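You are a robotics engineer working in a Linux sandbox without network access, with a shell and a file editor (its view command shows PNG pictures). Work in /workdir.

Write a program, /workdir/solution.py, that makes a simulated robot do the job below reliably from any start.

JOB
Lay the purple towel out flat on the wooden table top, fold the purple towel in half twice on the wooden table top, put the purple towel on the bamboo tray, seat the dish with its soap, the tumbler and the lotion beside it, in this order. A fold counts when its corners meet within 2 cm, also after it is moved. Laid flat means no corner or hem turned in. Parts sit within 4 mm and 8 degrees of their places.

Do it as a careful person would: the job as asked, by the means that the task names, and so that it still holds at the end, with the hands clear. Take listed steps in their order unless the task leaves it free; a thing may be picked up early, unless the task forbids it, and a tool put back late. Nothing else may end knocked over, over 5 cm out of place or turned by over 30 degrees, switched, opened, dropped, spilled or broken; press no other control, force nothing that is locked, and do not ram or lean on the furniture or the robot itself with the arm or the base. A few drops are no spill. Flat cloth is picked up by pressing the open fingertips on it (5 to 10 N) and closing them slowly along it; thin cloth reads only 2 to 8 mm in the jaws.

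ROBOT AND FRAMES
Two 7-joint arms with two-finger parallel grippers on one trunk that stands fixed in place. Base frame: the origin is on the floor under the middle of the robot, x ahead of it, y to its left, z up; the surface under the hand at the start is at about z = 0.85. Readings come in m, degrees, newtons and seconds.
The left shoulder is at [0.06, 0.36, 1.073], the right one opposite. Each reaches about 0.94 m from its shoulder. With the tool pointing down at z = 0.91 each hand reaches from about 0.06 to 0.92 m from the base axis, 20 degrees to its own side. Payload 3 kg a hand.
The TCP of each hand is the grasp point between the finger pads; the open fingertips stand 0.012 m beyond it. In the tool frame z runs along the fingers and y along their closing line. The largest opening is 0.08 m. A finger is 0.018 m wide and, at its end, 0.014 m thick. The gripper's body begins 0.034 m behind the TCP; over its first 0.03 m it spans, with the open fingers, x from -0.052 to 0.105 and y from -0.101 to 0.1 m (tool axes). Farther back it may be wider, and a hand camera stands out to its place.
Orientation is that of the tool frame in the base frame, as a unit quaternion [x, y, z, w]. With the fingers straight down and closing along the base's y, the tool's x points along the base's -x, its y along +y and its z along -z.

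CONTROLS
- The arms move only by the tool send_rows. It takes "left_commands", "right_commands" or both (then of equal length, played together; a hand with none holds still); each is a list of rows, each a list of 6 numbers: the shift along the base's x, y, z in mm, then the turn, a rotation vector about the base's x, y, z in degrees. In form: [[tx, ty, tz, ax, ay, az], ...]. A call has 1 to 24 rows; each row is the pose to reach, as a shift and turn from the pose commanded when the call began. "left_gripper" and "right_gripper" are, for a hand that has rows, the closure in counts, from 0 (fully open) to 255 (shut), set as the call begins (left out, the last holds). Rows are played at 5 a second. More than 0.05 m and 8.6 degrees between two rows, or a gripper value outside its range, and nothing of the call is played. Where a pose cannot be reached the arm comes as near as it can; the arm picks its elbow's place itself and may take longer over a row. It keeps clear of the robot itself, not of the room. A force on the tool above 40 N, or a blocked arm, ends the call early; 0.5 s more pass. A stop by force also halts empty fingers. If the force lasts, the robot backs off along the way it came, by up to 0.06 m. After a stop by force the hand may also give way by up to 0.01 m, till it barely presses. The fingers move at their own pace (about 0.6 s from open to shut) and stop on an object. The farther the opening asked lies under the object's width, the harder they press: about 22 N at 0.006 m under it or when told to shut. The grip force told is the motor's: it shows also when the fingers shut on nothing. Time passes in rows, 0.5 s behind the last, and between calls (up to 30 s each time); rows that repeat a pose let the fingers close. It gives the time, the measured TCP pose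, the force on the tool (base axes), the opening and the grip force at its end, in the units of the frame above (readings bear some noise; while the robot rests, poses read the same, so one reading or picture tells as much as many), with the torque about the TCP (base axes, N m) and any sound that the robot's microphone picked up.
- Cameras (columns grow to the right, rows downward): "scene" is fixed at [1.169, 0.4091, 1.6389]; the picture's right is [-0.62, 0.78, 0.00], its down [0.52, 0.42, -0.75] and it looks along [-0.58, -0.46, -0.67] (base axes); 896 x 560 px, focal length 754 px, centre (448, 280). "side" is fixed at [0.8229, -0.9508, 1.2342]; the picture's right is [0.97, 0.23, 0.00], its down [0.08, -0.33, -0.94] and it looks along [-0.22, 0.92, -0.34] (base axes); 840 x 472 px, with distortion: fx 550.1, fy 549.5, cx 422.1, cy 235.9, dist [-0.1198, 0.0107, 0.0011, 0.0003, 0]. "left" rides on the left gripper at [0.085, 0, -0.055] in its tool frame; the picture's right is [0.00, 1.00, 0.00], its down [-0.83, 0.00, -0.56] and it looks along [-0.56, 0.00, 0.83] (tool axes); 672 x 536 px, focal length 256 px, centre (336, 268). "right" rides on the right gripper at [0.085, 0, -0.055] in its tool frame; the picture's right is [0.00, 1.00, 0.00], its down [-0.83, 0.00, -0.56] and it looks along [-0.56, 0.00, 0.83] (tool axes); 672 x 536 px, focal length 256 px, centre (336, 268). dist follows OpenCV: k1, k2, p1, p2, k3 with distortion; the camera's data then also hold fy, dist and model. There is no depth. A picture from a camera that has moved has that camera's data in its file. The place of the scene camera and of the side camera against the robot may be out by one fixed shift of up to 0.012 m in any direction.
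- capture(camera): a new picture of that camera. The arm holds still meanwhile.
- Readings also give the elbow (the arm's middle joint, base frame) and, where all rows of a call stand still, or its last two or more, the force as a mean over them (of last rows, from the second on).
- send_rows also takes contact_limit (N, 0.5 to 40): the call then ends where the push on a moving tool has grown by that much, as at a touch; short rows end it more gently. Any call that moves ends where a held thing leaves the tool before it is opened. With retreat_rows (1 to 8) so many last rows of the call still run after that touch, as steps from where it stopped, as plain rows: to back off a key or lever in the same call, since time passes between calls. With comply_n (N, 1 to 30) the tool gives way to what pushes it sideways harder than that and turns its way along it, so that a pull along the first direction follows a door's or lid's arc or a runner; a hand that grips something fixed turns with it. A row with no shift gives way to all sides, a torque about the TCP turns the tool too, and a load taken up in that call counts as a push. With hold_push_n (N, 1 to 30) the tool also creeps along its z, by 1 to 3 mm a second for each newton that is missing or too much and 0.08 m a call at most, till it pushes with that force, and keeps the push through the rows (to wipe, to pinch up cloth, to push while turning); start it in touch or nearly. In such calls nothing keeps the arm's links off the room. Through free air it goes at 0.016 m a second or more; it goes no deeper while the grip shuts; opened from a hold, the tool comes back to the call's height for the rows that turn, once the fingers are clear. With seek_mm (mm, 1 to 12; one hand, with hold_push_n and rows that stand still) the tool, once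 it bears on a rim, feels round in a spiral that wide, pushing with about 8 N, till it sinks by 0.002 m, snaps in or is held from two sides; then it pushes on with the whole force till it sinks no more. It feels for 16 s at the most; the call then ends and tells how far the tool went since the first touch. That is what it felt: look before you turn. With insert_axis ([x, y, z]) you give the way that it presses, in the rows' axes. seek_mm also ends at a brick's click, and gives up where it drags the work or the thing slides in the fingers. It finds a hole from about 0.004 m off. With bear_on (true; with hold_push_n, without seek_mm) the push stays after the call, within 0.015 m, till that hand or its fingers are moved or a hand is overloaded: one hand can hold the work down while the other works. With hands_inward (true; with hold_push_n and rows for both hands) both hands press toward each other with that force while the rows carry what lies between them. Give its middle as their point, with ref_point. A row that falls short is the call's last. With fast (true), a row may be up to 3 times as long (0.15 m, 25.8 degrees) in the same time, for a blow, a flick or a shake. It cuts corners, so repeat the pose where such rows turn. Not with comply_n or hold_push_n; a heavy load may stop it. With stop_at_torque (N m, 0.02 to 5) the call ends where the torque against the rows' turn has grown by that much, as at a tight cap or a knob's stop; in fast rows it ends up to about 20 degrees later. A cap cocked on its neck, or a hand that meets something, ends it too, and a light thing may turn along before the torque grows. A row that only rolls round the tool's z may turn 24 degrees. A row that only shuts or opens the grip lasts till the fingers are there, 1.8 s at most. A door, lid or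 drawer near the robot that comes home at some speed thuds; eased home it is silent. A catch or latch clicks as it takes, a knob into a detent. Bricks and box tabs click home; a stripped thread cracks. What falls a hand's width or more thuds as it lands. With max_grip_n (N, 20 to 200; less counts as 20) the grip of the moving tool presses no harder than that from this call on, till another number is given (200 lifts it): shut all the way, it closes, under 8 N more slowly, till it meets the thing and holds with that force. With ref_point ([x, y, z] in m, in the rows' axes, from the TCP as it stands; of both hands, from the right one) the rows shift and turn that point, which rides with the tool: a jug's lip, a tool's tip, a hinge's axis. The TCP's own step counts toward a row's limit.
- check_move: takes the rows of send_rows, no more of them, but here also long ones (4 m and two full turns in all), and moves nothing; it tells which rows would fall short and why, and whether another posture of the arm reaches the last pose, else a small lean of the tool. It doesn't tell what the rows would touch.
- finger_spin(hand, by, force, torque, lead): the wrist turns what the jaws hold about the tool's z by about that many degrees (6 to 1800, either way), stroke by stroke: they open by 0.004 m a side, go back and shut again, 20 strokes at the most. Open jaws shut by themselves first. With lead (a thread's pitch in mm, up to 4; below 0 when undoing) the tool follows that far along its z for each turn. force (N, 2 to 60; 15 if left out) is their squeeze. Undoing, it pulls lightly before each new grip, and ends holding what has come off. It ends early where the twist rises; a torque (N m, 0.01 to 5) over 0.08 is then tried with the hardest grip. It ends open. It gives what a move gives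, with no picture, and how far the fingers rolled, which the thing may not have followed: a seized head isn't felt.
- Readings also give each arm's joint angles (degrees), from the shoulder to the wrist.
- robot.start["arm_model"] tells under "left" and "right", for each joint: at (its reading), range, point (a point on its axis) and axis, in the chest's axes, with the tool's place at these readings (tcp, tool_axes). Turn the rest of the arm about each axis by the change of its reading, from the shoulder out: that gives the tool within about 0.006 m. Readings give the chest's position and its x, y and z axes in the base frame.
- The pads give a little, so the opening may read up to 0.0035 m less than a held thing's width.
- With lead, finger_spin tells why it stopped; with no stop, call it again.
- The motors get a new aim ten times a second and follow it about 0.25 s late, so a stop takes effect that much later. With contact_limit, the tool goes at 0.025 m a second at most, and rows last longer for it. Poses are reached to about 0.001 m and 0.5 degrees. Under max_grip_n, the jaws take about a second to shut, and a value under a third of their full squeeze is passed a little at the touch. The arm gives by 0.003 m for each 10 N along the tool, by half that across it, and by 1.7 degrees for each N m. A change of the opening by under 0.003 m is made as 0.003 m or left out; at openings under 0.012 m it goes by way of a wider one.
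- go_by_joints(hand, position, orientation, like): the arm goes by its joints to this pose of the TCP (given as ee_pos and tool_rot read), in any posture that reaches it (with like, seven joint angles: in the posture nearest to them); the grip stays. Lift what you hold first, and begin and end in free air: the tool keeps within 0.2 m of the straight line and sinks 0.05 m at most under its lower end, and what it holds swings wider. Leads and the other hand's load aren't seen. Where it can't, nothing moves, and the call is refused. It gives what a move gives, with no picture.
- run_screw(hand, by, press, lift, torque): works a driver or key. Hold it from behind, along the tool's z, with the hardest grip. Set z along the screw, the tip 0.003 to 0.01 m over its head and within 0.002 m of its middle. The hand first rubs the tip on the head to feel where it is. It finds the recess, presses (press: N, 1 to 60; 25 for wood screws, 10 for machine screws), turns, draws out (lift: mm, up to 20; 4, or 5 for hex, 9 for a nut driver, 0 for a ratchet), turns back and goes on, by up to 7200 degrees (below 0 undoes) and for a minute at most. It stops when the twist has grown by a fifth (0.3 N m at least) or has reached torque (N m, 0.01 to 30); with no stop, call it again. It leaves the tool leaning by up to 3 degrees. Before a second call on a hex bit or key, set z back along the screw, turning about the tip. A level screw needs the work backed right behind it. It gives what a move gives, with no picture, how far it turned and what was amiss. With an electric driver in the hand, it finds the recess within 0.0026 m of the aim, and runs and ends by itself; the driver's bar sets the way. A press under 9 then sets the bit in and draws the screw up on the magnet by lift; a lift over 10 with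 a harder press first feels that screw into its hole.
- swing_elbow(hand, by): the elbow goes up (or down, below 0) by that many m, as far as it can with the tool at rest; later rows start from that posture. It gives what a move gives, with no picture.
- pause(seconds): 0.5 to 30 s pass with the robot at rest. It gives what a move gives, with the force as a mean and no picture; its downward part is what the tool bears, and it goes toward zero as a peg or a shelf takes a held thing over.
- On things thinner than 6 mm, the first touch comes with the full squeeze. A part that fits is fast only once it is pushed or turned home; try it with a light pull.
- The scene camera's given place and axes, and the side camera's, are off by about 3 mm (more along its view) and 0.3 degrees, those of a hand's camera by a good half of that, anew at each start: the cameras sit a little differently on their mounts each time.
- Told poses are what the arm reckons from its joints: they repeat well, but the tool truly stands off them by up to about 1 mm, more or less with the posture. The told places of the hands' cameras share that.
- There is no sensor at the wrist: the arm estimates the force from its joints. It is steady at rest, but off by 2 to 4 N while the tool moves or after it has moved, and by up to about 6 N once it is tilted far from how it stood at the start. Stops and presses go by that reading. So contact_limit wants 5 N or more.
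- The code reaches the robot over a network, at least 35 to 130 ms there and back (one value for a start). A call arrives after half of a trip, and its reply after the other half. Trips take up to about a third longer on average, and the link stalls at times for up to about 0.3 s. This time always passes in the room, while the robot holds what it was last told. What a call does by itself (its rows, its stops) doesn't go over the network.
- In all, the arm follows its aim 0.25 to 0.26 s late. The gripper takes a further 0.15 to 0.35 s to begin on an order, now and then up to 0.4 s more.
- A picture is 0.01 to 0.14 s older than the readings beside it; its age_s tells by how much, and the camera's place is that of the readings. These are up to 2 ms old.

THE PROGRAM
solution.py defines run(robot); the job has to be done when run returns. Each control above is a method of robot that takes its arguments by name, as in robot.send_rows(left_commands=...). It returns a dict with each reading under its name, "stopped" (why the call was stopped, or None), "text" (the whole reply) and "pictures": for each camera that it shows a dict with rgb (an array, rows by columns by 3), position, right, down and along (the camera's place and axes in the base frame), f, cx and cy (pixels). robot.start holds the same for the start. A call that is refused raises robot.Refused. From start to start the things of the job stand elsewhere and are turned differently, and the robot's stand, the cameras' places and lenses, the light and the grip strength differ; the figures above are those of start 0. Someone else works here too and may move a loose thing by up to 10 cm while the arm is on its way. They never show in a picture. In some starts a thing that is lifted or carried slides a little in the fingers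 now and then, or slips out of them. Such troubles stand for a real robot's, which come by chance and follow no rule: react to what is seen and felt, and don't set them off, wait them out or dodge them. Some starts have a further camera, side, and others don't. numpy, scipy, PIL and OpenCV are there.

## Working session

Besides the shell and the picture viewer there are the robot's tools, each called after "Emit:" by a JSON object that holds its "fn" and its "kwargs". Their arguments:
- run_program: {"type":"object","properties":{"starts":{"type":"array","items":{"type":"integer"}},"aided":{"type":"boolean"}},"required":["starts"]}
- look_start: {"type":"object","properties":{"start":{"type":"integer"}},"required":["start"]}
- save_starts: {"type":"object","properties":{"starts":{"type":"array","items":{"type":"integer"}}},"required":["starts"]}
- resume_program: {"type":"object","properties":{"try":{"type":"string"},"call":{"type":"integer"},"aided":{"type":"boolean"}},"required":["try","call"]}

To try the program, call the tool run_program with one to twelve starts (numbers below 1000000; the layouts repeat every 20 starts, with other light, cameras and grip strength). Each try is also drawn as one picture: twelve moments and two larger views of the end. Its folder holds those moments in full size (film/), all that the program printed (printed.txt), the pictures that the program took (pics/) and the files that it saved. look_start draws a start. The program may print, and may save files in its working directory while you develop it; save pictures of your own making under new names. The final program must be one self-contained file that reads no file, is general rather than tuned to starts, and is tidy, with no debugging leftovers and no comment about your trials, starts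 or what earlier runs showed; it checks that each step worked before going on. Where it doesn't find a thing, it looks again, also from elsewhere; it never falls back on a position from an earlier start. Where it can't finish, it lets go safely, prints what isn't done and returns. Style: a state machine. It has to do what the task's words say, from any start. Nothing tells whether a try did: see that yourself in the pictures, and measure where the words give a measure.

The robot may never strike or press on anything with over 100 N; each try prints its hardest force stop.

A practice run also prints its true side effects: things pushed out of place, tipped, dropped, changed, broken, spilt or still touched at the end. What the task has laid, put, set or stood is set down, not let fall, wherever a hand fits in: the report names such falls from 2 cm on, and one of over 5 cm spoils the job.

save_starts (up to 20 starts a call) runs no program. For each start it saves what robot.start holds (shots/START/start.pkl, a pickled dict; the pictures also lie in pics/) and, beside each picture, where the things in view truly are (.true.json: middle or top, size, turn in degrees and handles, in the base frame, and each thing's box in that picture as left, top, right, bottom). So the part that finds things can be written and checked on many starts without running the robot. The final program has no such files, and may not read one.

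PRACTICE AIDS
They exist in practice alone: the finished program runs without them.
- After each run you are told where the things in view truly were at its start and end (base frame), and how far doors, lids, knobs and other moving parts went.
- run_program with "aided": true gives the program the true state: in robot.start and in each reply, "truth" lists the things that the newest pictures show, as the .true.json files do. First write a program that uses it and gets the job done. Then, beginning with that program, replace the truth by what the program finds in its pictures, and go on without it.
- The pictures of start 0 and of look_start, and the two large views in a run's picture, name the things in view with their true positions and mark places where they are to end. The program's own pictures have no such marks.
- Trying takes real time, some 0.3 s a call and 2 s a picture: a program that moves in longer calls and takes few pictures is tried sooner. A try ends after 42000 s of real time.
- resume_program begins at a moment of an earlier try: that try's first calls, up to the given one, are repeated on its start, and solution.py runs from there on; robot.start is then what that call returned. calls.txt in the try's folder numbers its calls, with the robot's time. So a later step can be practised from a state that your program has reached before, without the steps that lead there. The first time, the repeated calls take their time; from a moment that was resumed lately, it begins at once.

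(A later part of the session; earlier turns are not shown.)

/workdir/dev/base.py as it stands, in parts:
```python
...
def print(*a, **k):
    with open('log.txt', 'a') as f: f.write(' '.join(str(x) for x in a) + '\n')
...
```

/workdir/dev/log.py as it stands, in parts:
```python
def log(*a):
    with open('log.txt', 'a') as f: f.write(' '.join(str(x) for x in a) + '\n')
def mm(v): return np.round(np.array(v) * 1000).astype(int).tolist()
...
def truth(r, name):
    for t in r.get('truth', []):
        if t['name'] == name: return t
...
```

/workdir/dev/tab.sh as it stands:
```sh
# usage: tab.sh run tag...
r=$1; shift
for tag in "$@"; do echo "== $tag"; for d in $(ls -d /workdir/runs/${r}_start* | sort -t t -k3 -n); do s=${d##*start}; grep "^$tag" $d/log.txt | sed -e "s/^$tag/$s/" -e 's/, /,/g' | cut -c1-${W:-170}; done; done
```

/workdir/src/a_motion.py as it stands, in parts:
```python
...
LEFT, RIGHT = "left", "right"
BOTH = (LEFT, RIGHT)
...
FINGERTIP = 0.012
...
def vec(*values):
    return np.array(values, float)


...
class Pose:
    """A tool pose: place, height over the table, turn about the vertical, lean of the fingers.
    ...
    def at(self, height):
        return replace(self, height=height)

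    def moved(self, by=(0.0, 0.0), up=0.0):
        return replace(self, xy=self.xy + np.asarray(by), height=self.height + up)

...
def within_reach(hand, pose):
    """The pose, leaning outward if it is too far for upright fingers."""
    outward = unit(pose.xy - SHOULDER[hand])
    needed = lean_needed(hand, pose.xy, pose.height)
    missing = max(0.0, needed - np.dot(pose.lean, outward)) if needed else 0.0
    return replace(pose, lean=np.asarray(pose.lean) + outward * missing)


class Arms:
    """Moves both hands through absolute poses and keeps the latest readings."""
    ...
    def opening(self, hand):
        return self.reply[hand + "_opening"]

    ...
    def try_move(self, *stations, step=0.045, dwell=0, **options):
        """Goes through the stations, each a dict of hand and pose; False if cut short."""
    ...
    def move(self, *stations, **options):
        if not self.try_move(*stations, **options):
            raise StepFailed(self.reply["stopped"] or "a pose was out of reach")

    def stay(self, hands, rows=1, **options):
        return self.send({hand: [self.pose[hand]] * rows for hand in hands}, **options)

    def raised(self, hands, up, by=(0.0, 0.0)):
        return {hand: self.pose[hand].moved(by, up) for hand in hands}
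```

```bash
cd /workdir; bash dev/tab.sh 012 "PINCH hem" "  lifted" "  moved" FLAT HANG1 ERR1 "PINCH F2" HANG2 HALF2 LAID2 ERR2 "PINCH T" "  PINCHED" "  HANG3" "  DOWN3" ERR3 "   !!"
```

```text
== PINCH hem
0 (0.025,8) t24 l o24.6 h24 r o24.8 h25 | l o4.2 h26 r o0.0 h26
0 (0.029,8) t39 l o29.2 h23 r o29.0 h24 | l o4.8 h24 r o6.0 h27
2 (0.03,5) t18 l o29.3 h25 r o29.6 h27 | l o4.7 h27 r o4.3 h28
3 (0.025,8) t30 l o25.0 h23 r o25.0 h26 | l o0.0 h23 r o0.0 h27
5 (0.03,5) t27 l o30.6 h26 r o30.0 h26 | l o4.5 h28 r o4.2 h29
7 (0.025,5) t29 l o25.0 h26 r o25.0 h28 | l o0.0 h25 r o7.1 h32
7 (0.029,5) t45 l o29.2 h24 r o28.8 h28 | l o1.1 h26 r o4.4 h29
9 (0.025,8) t32 l o25.4 h24 r o25.0 h25 | l o6.0 h26 r o7.7 h27
12 (0.03,5) t27 l o29.7 h25 r o30.1 h27 | l o3.8 h27 r o3.8 h29
13 (0.03,5) t16 l o30.2 h25 r o30.2 h27 | l o4.6 h27 r o4.3 h30
14 (0.025,8) t20 l o25.4 h23 r o25.4 h27 | l o4.3 h25 r o0.0 h27
16 (0.025,5) t28 l o24.8 h25 r o24.8 h27 | l o0.7 h25 r o7.3 h31
16 (0.029,5) t44 l o28.3 h25 r o28.3 h28 | l o0.0 h26 r o4.9 h29
16 (0.033,5) t59 l o32.9 h25 r o32.5 h27 | l o0.0 h26 r o6.3 h29
16 (0.037000000000000005,5) t72 l o37.1 h25 r o37.1 h27 | l o4.2 h25 r o4.6 h29
17 (0.025,5) t29 l o24.6 h26 r o24.9 h28 | l o0.0 h28 r o6.4 h30
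17 (0.029,5) t41 l o29.1 h25 r o29.1 h26 | l o3.9 h27 r o4.5 h28
18 (0.025,5) t28 l o25.5 h24 r o24.8 h27 | l o0.0 h25 r o0.0 h30
==   lifted
0 l o4.0 h45 r o0.0 h44
0 l o4.8 h41 r o4.2 h44
2 l o4.7 h46 r o4.3 h48
5 l o4.5 h47 r o4.2 h48
7 l o0.0 h45 r o3.4 h51
9 l o3.6 h45 r o2.9 h45
12 l o3.8 h47 r o3.8 h48
13 l o4.6 h46 r o4.3 h49
16 l o0.3 h44 r o3.5 h51
16 l o0.0 h45 r o4.9 h49
16 l o0.0 h45 r o6.3 h48
16 l o3.8 h44 r o4.6 h48
17 l o0.0 h48 r o3.1 h50
17 l o3.9 h47 r o4.5 h48
==   moved
0 [[-10,-2,0],[-5,-6,-1],[-6,1,-6],[-2,0,0]]
7 [[0,-2,0],[6,-5,2],[-1,1,-2],[-2,0,0]]
16 [[2,-2,0],[7,-4,2],[-2,0,-4],[-4,0,0]]
16 [[1,-3,0],[10,-6,2],[-4,1,-5],[-7,-1,0]]
16 [[-3,-4,0],[9,-7,1],[-7,0,-5],[-10,-2,0]]
17 [[0,-3,0],[4,-3,2],[0,0,-2],[-2,0,0]]
== FLAT
0 [[9,-144,3],[362,-151,4],[373,144,4],[24,154,3]] 1.0 0.859 sides [349,353]
2 [[50,-156,3],[358,-141,5],[373,143,5],[18,140,3]] 0.96 0.878 sides [355,308]
5 [[29,-165,3],[375,-146,4],[373,145,5],[18,134,3]] 0.99 0.861 sides [355,347]
9 [[22,-165,3],[369,-148,3],[374,139,5],[18,133,3]] 1.0 0.858 sides [356,347]
12 [[39,-167,3],[397,-143,6],[384,150,7],[27,131,3]] 1.0 0.857 sides [358,359]
13 [[21,-155,3],[373,-143,5],[372,144,4],[18,143,3]] 0.99 0.862 sides [354,352]
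16 [[31,-183,3],[377,-145,6],[358,144,3],[3,112,3]] 1.0 0.858 sides [356,348]
17 [[27,-165,3],[374,-150,5],[371,144,6],[22,134,3]] 0.99 0.858 sides [349,347]
== HANG1
0 l o4.2 h160 r o4.2 h160 [-9,-7,-1] [-11,-9,-3] [-18,-15,-16,-17]
2 l o4.7 h160 r o4.3 h161 [-9,-3,-1] [-15,-5,-3] [-17,-14,-17,-18]
5 l o4.2 h160 r o4.8 h160 [-9,-6,0] [-12,-8,-3] [-17,-14,-17,-17]
9 l o3.8 h161 r o4.1 h161 [-9,-8,-1] [-6,-13,-1] [-16,-15,-16,-17]
13 l o4.6 h160 r o4.6 h160 [-10,-5,-1] [-12,-8,-3] [-19,-16,-17,-18]
16 l o4.2 h160 r o4.6 h160 [-8,-6,-1] [-11,-9,-1] [-16,-15,-17,-18]
17 l o3.9 h160 r o9.8 h161 [-10,-13,-1] [-10,-16,12] [-4,-16,-16,-17]
== ERR1
0 top-bottom [-4,-7,6] [-8,-8,5] at [47,150,3] [47,-144,3] 0.877
2 top-bottom [-3,-4,6] [-8,-3,5] at [39,144,3] [46,-147,3] 0.875
5 top-bottom [-3,-7,6] [-6,-8,5] at [38,147,3] [45,-144,3] 0.869
9 top-bottom [-5,-9,5] [-4,-11,4] at [39,146,3] [51,-146,3] 0.87
13 top-bottom [-3,-7,6] [-5,-6,5] at [43,148,3] [43,-144,3] 0.866
16 top-bottom [-4,-6,5] [-3,-9,5] at [38,144,3] [50,-146,3] 0.87
17 top-bottom [-4,-15,6] [8,-16,3] at [40,150,3] [41,-142,3] 0.872
== PINCH F2
0 (1,0.06,0.148) t100 l o60.0 h19 r o59.8 h19 | l o11.8 h20 r o11.6 h22
2 (0,0.06,0.148) t77 l o60.1 h20 r o59.7 h19 | l o12.1 h20 r o10.5 h21
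5 (1,0.06,0.162) t86 l o59.7 h20 r o59.7 h19 | l o10.8 h20 r o10.8 h21
9 (0,0.06,0.148) t97 l o59.8 h20 r o60.0 h20 | l o10.1 h22 r o8.6 h21
13 (1,0.06,0.162) t71 l o60.0 h19 r o59.7 h20 | l o9.9 h21 r o11.3 h22
16 (1,0.06,0.148) t134 l o59.8 h19 r o59.8 h19 | l o11.9 h20 r o11.5 h20
17 (0,0.06,0.162) t102 l o59.6 h18 r o59.9 h20 | l o8.7 h19 r o9.2 h20
== HANG2
0 l o11.2 h225 r o9.2 h226 [[-11,-29,-245],[-13,-7,-253],[-12,-18,-43],[-17,-21,-23]]
2 l o11.3 h129 r o9.7 h128 [[16,9,-2],[23,-5,7],[-1,-6,23]] [-14,-23,-21,2]
5 l o10.5 h225 r o8.7 h225 [[-20,-37,-236],[-20,-17,-249],[-8,-20,-38],[-18,-20,-23]]
9 l o9.4 h128 r o8.4 h128 [[14,6,1],[18,-7,10],[-3,-9,27]] [-12,-21,-22,5]
13 l o9.6 h225 r o8.7 h225 [[-17,-32,-237],[-17,-6,-253],[-12,-18,-41],[-17,-18,-27]]
16 l o11.5 h225 r o11.2 h225 [[-16,-27,-243],[-17,-4,-255],[-14,-18,-41],[-15,-20,-25]]
17 l o8.7 h129 r o8.1 h129 [[7,-10,16],[16,-6,16],[-24,-3,31]] [-6,-6,-22,9]
== HALF2
0 [[33,-92,3],[20,-67,9],[196,-80,59],[193,-82,78]]
5 [[41,-107,3],[22,-81,10],[201,-89,64],[192,-89,78]]
13 [[36,-101,3],[16,-69,11],[195,-86,62],[192,-86,74]]
16 [[31,-88,3],[15,-61,10],[196,-80,59],[195,-81,75]]
== LAID2
0 [[-51,1,2],[-38,-23,-5],[-20,-2,6]]
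2 [[6,10,-2],[21,-6,-6],[18,-8,8]]
5 [[-44,1,-1],[-25,-25,-8],[-18,0,16]]
9 [[10,5,-3],[24,-9,-7],[21,-9,7]]
13 [[-44,-1,0],[-24,-32,-8],[-19,0,13]]
16 [[-56,1,2],[-40,-26,-5],[-24,1,11]]
17 [[23,-11,2],[46,-14,0],[24,-9,11]]
== ERR2
0 [0,1,2,3] [[0,0,0],[-13,24,6],[39,23,11],[13,22,13]] 52 corner [43,-75,11] centre [96,8,16] 0.899
2 [0,1,2,3] [[0,0,0],[-15,16,4],[-21,7,7],[-4,-2,14]] 22 corner [37,-76,9] centre [112,4,12] 0.878
5 [0,1,2,3] [[0,0,0],[-19,25,6],[24,25,11],[-10,22,13]] 43 corner [41,-89,11] centre [93,-5,16] 0.904
9 [0,1,2,3] [[0,0,0],[-13,16,4],[-23,11,7],[-3,0,15]] 25 corner [40,-78,9] centre [116,1,12] 0.882
13 [0,1,2,3] [[0,0,0],[-21,31,5],[23,32,11],[0,29,11]] 44 corner [37,-78,10] centre [86,6,15] 0.899
16 [0,1,2,3] [[0,0,0],[-18,26,6],[39,29,11],[16,25,12]] 57 corner [44,-69,10] centre [92,14,16] 0.899
17 [0,1,2,3] [[0,0,0],[-23,6,2],[-44,18,0],[-22,7,11]] 47 corner [53,-87,6] centre [125,-6,12] 0.885
== PINCH T
0 0 t126 r o80.0 h29 | r o16.4 h29
0 3 t148 r o79.6 h30 | r o6.0 h31
2 3 t101 r o80.0 h26 | r o19.5 h27
2 0 t125 r o80.0 h39 | r o10.1 h39
5 1 t113 r o80.1 h27 | r o21.3 h26
5 4 t135 r o79.8 h38 | r o0.0 h27
9 2 t121 r o79.7 h25 | r o17.0 h26
9 5 t147 r o79.7 h30 | r o22.1 h30
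13 4 t98 r o80.0 h28 | r o20.0 h29
13 1 t121 r o79.5 h38 | r o0.0 h38
16 5 t165 r o80.1 h27 | r o18.2 h28
16 2 t189 r o80.1 h27 | r o5.9 h28
17 1 t128 r o79.8 h26 | r o18.5 h27
17 4 t151 r o80.1 h37 | r o6.2 h37
==   PINCHED
0 [[0,0,0],[-12,24,5],[36,24,12],[12,27,22]]
0 [[0,0,0],[-17,2,0],[-31,-55,11],[-27,-71,0]]
2 [[0,0,0],[-14,18,5],[-21,8,8],[-10,4,18]]
2 [[0,0,0],[-17,-10,0],[-5,-28,0],[-1,-47,20]]
5 [[0,0,0],[-14,26,8],[27,24,12],[0,22,22]]
5 [[0,0,0],[-37,-11,-1],[-29,-40,11],[-26,-35,0]]
9 [[0,0,0],[-19,15,-1],[-35,12,-3],[-27,7,16]]
9 [[0,0,0],[-16,-25,-3],[-8,-40,-2],[0,-32,7]]
13 [[0,0,0],[-15,34,9],[28,30,12],[5,29,15]]
13 [[0,0,0],[-32,5,-1],[-34,-55,14],[-31,-45,-1]]
16 [[0,0,0],[-16,28,8],[40,28,12],[19,26,13]]
16 [[0,0,0],[-25,6,0],[-31,-68,12],[-22,-31,0]]
17 [[0,0,0],[-21,7,1],[-38,21,0],[-21,9,12]]
17 [[0,0,0],[-2,0,-6],[-7,-7,-7],[-2,-56,-1]]
==   HANG3
0 r o15.2 h158 [[96,-7,-92],[74,-8,-96],[66,-20,-42],[66,-45,-53]]
2 r o16.4 h149 [[75,-20,-47],[58,-22,-57],[70,-28,-52],[69,-42,-24]]
2 r o8.2 h158 [[78,-30,-80],[68,-25,-96],[76,-40,-98],[68,-48,-81]]
5 r o18.0 h150 [[80,-22,-73],[65,-19,-74],[60,-26,-31],[67,-49,-70]]
5 r o0.0 h158 [[93,-72,-149],[56,-83,-150],[64,-112,-137],[67,-107,-149]]
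9 r o16.3 h158 [[66,-24,-29],[55,-28,-36],[60,-40,-39],[62,-50,-8]]
9 r o21.8 h151 [[71,-19,-19],[64,-27,-39],[72,-35,-47],[74,-44,-25]]
13 r o18.3 h158 [[83,-25,-70],[57,-19,-78],[57,-23,-27],[56,-47,-76]]
13 r o0.0 h150 [[94,-108,-141],[62,-103,-141],[60,-163,-127],[63,-153,-142]]
16 r o15.7 h150 [[87,-13,-91],[62,-18,-98],[61,-16,-28],[63,-40,-88]]
17 r o16.5 h150 [[61,-32,-55],[56,-39,-64],[53,-46,-66],[57,-56,-34]]
17 r o6.2 h159 [[89,-26,-150],[61,-75,-150],[56,-91,-150],[10,-27,-137]]
==   DOWN3
0 r o15.2 h43 [[95,53,-33],[75,52,-34],[65,-5,-23],[67,-23,-34]]
2 r o16.0 h44 [[77,-14,-34],[60,-12,-36],[69,-35,-35],[65,-52,-10]]
2 r o7.4 h45 [[81,39,-25],[67,57,-31],[78,51,-35],[71,16,-36]]
5 r o18.0 h46 [[87,27,-37],[55,16,-38],[61,-13,-27],[66,-7,-37]]
5 r o0.0 h46 [[91,30,-37],[55,21,-38],[63,-5,-26],[67,0,-37]]
9 r o16.3 h41 [[70,-19,-31],[56,-31,-30],[64,-42,-32],[64,-48,-4]]
9 r o21.6 h41 [[73,-14,-17],[63,-28,-30],[71,-40,-32],[68,-56,-18]]
13 r o18.3 h44 [[92,21,-35],[61,27,-36],[57,-22,-23],[61,-12,-36]]
13 r o0.0 h41 [[94,-8,-32],[62,-3,-32],[60,-62,-18],[63,-53,-33]]
16 r o16.1 h46 [[94,51,-37],[68,56,-37],[62,-17,-24],[73,19,-37]]
17 r o16.5 h43 [[67,-4,-26],[66,-4,-32],[59,-11,-35],[54,-59,-28]]
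17 r o6.2 h40 [[88,79,-31],[59,29,-31],[55,12,-31],[8,70,-21]]
== ERR3
0 0 0 [[0,0,0],[2,17,0],[-56,30,10],[-73,27,-1]] 77 corner [98,-2] centre [12,-15] 0.909 t141
2 0 3 [[0,0,0],[2,17,-1],[-16,5,0],[-51,4,8]] 54 corner [91,-45] centre [11,-17] 0.909 t116
2 1 0 [[0,0,0],[18,16,-3],[12,5,-8],[-24,10,-8]] 42 corner [93,54] centre [12,26] 0.911 t138
5 0 1 [[0,0,0],[-11,36,-1],[-41,30,10],[-34,25,0]] 50 corner [89,-10] centre [9,-9] 0.914 t128
5 1 4 [[0,0,0],[-14,36,-1],[-59,26,17],[-64,24,0]] 68 corner [90,7] centre [9,10] 0.905 t147
9 0 2 [[0,0,0],[-14,10,0],[-26,0,0],[-13,-9,13]] 25 corner [88,-63] centre [10,-2] 0.903 t138
9 1 5 [[0,0,0],[-18,12,-2],[-25,3,-2],[-46,-1,6]] 46 corner [91,-67] centre [12,-25] 0.91 t159
13 0 4 [[0,0,0],[6,31,-1],[-52,34,13],[-42,31,-1]] 62 corner [89,-14] centre [7,-22] 0.912 t114
13 1 1 [[0,0,0],[7,32,0],[-51,34,16],[-38,32,0]] 61 corner [89,-81] centre [6,-89] 0.907 t133
16 0 5 [[0,0,0],[5,25,0],[-69,31,12],[-32,21,0]] 75 corner [97,11] centre [13,-7] 0.917 t181
17 0 1 [[0,0,0],[1,2,-5],[-7,8,-7],[-69,7,-7]] 70 corner [85,-35] centre [11,-10] 0.904 t143
17 1 4 [[0,0,0],[-46,35,0],[-59,39,0],[0,80,10]] 80 corner [73,45] centre [20,58] 0.913 t162
==    !!
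0 t151 stopped in row 7 (right hand): the held thing left the tool; the commanded pose is now the []
3 t30 stopped in row 1 (left hand): the held thing left the tool; the commanded pose is now the  []
7 t46 stopped in row 1 (left hand): the held thing left the tool; the commanded pose is now the  []
12 t58  ['right hand out of reach,approached as far as the arm can: row 4 (row 4: the arm is stretched; short by 0.021 m and 0.0 degrees)']
14 t21 stopped in row 1 (right hand): the held thing left the tool; the commanded pose is now the []
16 t192 stopped in row 3 (right hand): the held thing left the tool; the commanded pose is now the []
18 t29 stopped in row 1 (left hand): the held thing left the tool; the commanded pose is now the  []
```

```bash
cd /workdir
grep -n "" runs/012_start2/calls.txt | sed -n '55,85p' | cut -c1-110; pip list 2>/dev/null | head -30; nproc; cat > dev/qlib.py <<'EOF'


def TC(A): return np.array(truth(A.last, 'purple towel')['own_corners'])
def spread(C): return int(round(1000 * max(np.linalg.norm((a - b)[:2]) for a in C for b in C)))
def jaw(A, hs): return ' '.join('%s o%.1f h%.0f' % (h[0], A.opening(h) * 1000, A.pose[h].height * 1000) for h in hs)
def cap(A, tag, *cams):
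    for c in cams:
        r = A.robot.capture(camera=c); A.n += 1; t = truth(r, 'purple towel')
        if t: A.last = r
        log('PIC', A.n, tag, c, json.dumps({'tcp': A.reply[c + '_ee_pos'] if c in BOTH else None, 'q': A.reply[c + '_tool_rot'] if c in BOTH else None, 'truth': [t for t in r['truth'] if any(w in t['name'] for w in ('bamboo', 'purple'))]}))
    return truth(A.last, 'purple towel')
def say(*a): log(*a); print(*[str(x).replace(', ', ',') for x in a])
def err(A, tag, *cams):
    cap(A, tag, *cams); C = TC(A); say('E', tag, mm(C[1:] - C[0]), spread(C), 'c0', mm(C[0])); return C
def pinch(A, G, op, force=8, tag=''):
    A.move({h: p.at(max(0.06, p.height + 0.04)) for h, p in G.items()}, jaws=op)
    A.move({h: p.moved(up=FINGERTIP) for h, p in G.items()})
    A.stay(G, 4, hold_push_n=force); a = jaw(A, G)
    A.stay(G, 3, hold_push_n=force, jaws=0)
    A.try_move(A.raised(G, 0.004), jaws=0)
    log('PINCH', tag, 't%.0f' % A.reply['time'], a, '|', jaw(A, G))
def unpinch(A, hs, op):
    A.stay(hs, 3, hold_push_n=4, jaws=op); A.move(A.raised(hs, 0.04))
YAW = {LEFT: -90, RIGHT: 90}; SIDE = {LEFT: 1, RIGHT: -1}
def pair(x, y, w, height, tip=0.0):
    return {h: within_reach(h, Pose(vec(x, y + SIDE[h] * w), height, YAW[h], vec(0, -SIDE[h] * tip))) for h in BOTH}
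def half(A): return np.linalg.norm(A.pose[LEFT].xy - A.pose[RIGHT].xy) / 2
def begin(robot):
    A = Arms(robot); A.n = 0; A.last = robot.start; return A
EOF
```

```text
55:55 80.8 s send_rows
56:56 82.2 s send_rows
57:57 82.3 s capture
58:58 86.0 s send_rows
59:59 86.1 s capture
60:60 86.3 s capture
61:61 88.0 s send_rows
62:62 89.0 s send_rows
63:63 90.3 s send_rows
64:64 90.4 s capture
65:65 90.6 s capture
66:66 90.7 s capture
67:67 92.2 s send_rows
68:68 93.4 s send_rows
69:69 94.5 s send_rows
70:70 95.5 s send_rows
71:71 96.9 s send_rows
72:72 100.0 s send_rows
73:73 100.8 s send_rows
74:74 101.0 s capture
75:75 103.0 s send_rows
76:76 106.3 s send_rows
77:77 106.4 s capture
78:78 106.6 s capture
79:79 109.4 s send_rows
80:80 110.9 s send_rows
81:81 111.0 s capture
82:82 112.3 s send_rows
83:83 114.2 s send_rows
84:84 115.2 s send_rows
85:85 116.3 s send_rows
2
```

```bash
cd /workdir; ls; ls dev src runs | head -150; cat src/a_motion.py
```

```text
dev
pics
runs
shots
solution.py
src
start0
dev:
base.py
crop.py
idmap.py
ids.py
kin.py
lg.sh
log.py
mk.sh
mont.py
o1.py
p1.py
p2.py
p3.py
p4.py
p5.py
p6.py
q1.py
q2.py
qlib.py
rect.py
summ.py
tab.sh

runs:
002_start1
003_start15
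004_start11
004_start13
004_start2
004_start6
006_start11
006_start111
006_start12
006_start131
006_start151
006_start25
006_start31
006_start32
006_start45
006_start51
006_start71
006_start91
007_start11
007_start111
007_start131
007_start151
007_start31
007_start51
007_start71
007_start91
008_start11
008_start111
008_start131
008_start151
008_start171
008_start191
008_start211
008_start231
008_start31
008_start51
008_start71
008_start91
009_start11
009_start111
009_start131
009_start151
009_start171
009_start191
009_start211
009_start231
009_start31
009_start51
009_start71
009_start91
010_start0
010_start12
010_start13
010_start17
010_start18
010_start2
010_start5
010_start8
011_start0
011_start12
011_start13
011_start14
011_start16
011_start17
011_start18
011_start2
011_start3
011_start5
011_start7
011_start9
012_start0
012_start12
012_start13
012_start14
012_start16
012_start17
012_start18
012_start2
012_start3
012_start5
012_start7
012_start9

src:
a_motion.py
import math
from dataclasses import dataclass, replace

import cv2
import numpy as np
from scipy.optimize import least_squares, minimize
from scipy.spatial.transform import Rotation

TABLE_Z = 0.85
LEFT, RIGHT = "left", "right"
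BOTH = (LEFT, RIGHT)
SHOULDER = {LEFT: np.array([0.06, 0.36]), RIGHT: np.array([0.06, -0.36])}
FULL_OPENING = 0.08
FINGERTIP = 0.012


class StepFailed(Exception):
    """A step did not give the result that the next one needs."""


def vec(*values):
    return np.array(values, float)


def unit(v):
    return v / np.linalg.norm(v)


def heading(degrees):
    return vec(math.cos(math.radians(degrees)), math.sin(math.radians(degrees)))


def bearing(v):
    return math.degrees(math.atan2(v[1], v[0]))


def left_of(v):
    return vec(-v[1], v[0])


def wrap(degrees, period=360.0, around=0.0):
    return (degrees - around + period / 2) % period - period / 2 + around


# ---------------------------------------------------------------- motion

FINGERS_DOWN = Rotation.from_quat([0, 1, 0, 0])


@dataclass(frozen=True)
class Pose:
    """A tool pose: place, height over the table, turn about the vertical, lean of the fingers.

    At yaw 0 the jaws close along y and the camera is on the robot's side.
    The lean is a horizontal vector, in degrees, toward which the fingers point.
    """
    xy: np.ndarray
    height: float
    yaw: float = 0.0
    lean: np.ndarray = (0.0, 0.0)

    @property
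    def point(self):
        return vec(*self.xy, TABLE_Z + self.height)

    @property
    def rotation(self):
        tip = Rotation.from_rotvec([self.lean[1], -self.lean[0], 0], degrees=True)
        return tip * Rotation.from_euler("z", self.yaw, degrees=True) * FINGERS_DOWN

    @staticmethod
    def measured(point, quaternion, near_yaw):
        rotation = Rotation.from_quat(quaternion)
        fingers = rotation.apply([0, 0, 1])
        spread = math.hypot(fingers[0], fingers[1])
        lean = fingers[:2] / max(spread, 1e-9) * math.degrees(math.atan2(spread, -fingers[2]))
        upright = Rotation.from_rotvec([-lean[1], lean[0], 0], degrees=True) * rotation
        yaw = wrap(bearing(upright.apply([-1, 0, 0])), around=near_yaw)
        return Pose(vec(*point[:2]), point[2] - TABLE_Z, yaw, lean)

    def at(self, height):
        return replace(self, height=height)

    def moved(self, by=(0.0, 0.0), up=0.0):
        return replace(self, xy=self.xy + np.asarray(by), height=self.height + up)

    def toward(self, other, share):
        def mix(a, b):
            return np.asarray(a) + (np.asarray(b) - np.asarray(a)) * share
        return Pose(mix(self.xy, other.xy), float(mix(self.height, other.height)),
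                    float(mix(self.yaw, other.yaw)), mix(self.lean, other.lean))

    def rows_to(self, other, step):
        turn = abs(other.yaw - self.yaw) + np.linalg.norm(np.subtract(other.lean, self.lean))
        return max(1, math.ceil(np.linalg.norm(other.point - self.point) / step), math.ceil(turn / 8.0))


def stretch(hand, xy):
    return float(np.linalg.norm(xy - SHOULDER[hand]))


def lean_needed(hand, xy, height):
    """How far the fingers must lean away from the shoulder to get there."""
    distance = stretch(hand, xy) + np.interp(height, [0.1, 0.2, 0.3, 0.4], [0, 0.02, 0.05, 0.1])
    return float(np.interp(distance, [0.79, 0.84, 0.88, 0.905], [0, 15, 30, 45]))


def within_reach(hand, pose):
    """The pose, leaning outward if it is too far for upright fingers."""
    outward = unit(pose.xy - SHOULDER[hand])
    needed = lean_needed(hand, pose.xy, pose.height)
    missing = max(0.0, needed - np.dot(pose.lean, outward)) if needed else 0.0
    return replace(pose, lean=np.asarray(pose.lean) + outward * missing)


class Arms:
    """Moves both hands through absolute poses and keeps the latest readings."""

    def __init__(self, robot):
        self.robot = robot
        self.pose = {hand: Pose(vec(0, 0), 0) for hand in BOTH}
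        self.note(robot.start)

    def note(self, reply):
        self.reply = reply
        for hand in BOTH:
            self.pose[hand] = Pose.measured(
                reply[hand + "_ee_pos"], reply[hand + "_tool_rot"], self.pose[hand].yaw)

    def opening(self, hand):
        return self.reply[hand + "_opening"]

    def send(self, rows, jaws=None, **options):
        """One call; True if all of it was played."""
        for hand, poses in rows.items():
            now = self.pose[hand]
            options[hand + "_commands"] = [
                [*((pose.point - now.point) * 1000).tolist(),
                 *(pose.rotation * now.rotation.inv()).as_rotvec(degrees=True).tolist()]
                for pose in poses]
            if jaws is not None:
                options[hand + "_gripper"] = round(255 * (1 - min(jaws, FULL_OPENING) / FULL_OPENING))
        self.note(self.robot.send_rows(**options))
        return not self.reply["stopped"] and "out of reach" not in self.reply["text"]

    def try_move(self, *stations, step=0.045, dwell=0, **options):
        """Goes through the stations, each a dict of hand and pose; False if cut short."""
        rows = {hand: [self.pose[hand]] for hand in stations[0]}
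        for station in stations:
            count = max(rows[hand][-1].rows_to(pose, step) for hand, pose in station.items())
            for hand, pose in station.items():
                start = rows[hand][-1]
                rows[hand] += [start.toward(pose, (k + 1) / count) for k in range(count)]
        rows = {hand: poses[1:] + poses[-1:] * dwell for hand, poses in rows.items()}
        total = len(next(iter(rows.values())))
        size = math.ceil(total / math.ceil(total / 24))
        for first in range(0, total, size):
            if not self.send({hand: poses[first:first + size] for hand, poses in rows.items()}, **options):
                return False
            options.pop("jaws", None)
        return True

    def move(self, *stations, **options):
        if not self.try_move(*stations, **options):
            raise StepFailed(self.reply["stopped"] or "a pose was out of reach")

    def stay(self, hands, rows=1, **options):
        return self.send({hand: [self.pose[hand]] * rows for hand in hands}, **options)

    def raised(self, hands, up, by=(0.0, 0.0)):
        return {hand: self.pose[hand].moved(by, up) for hand in hands}
```

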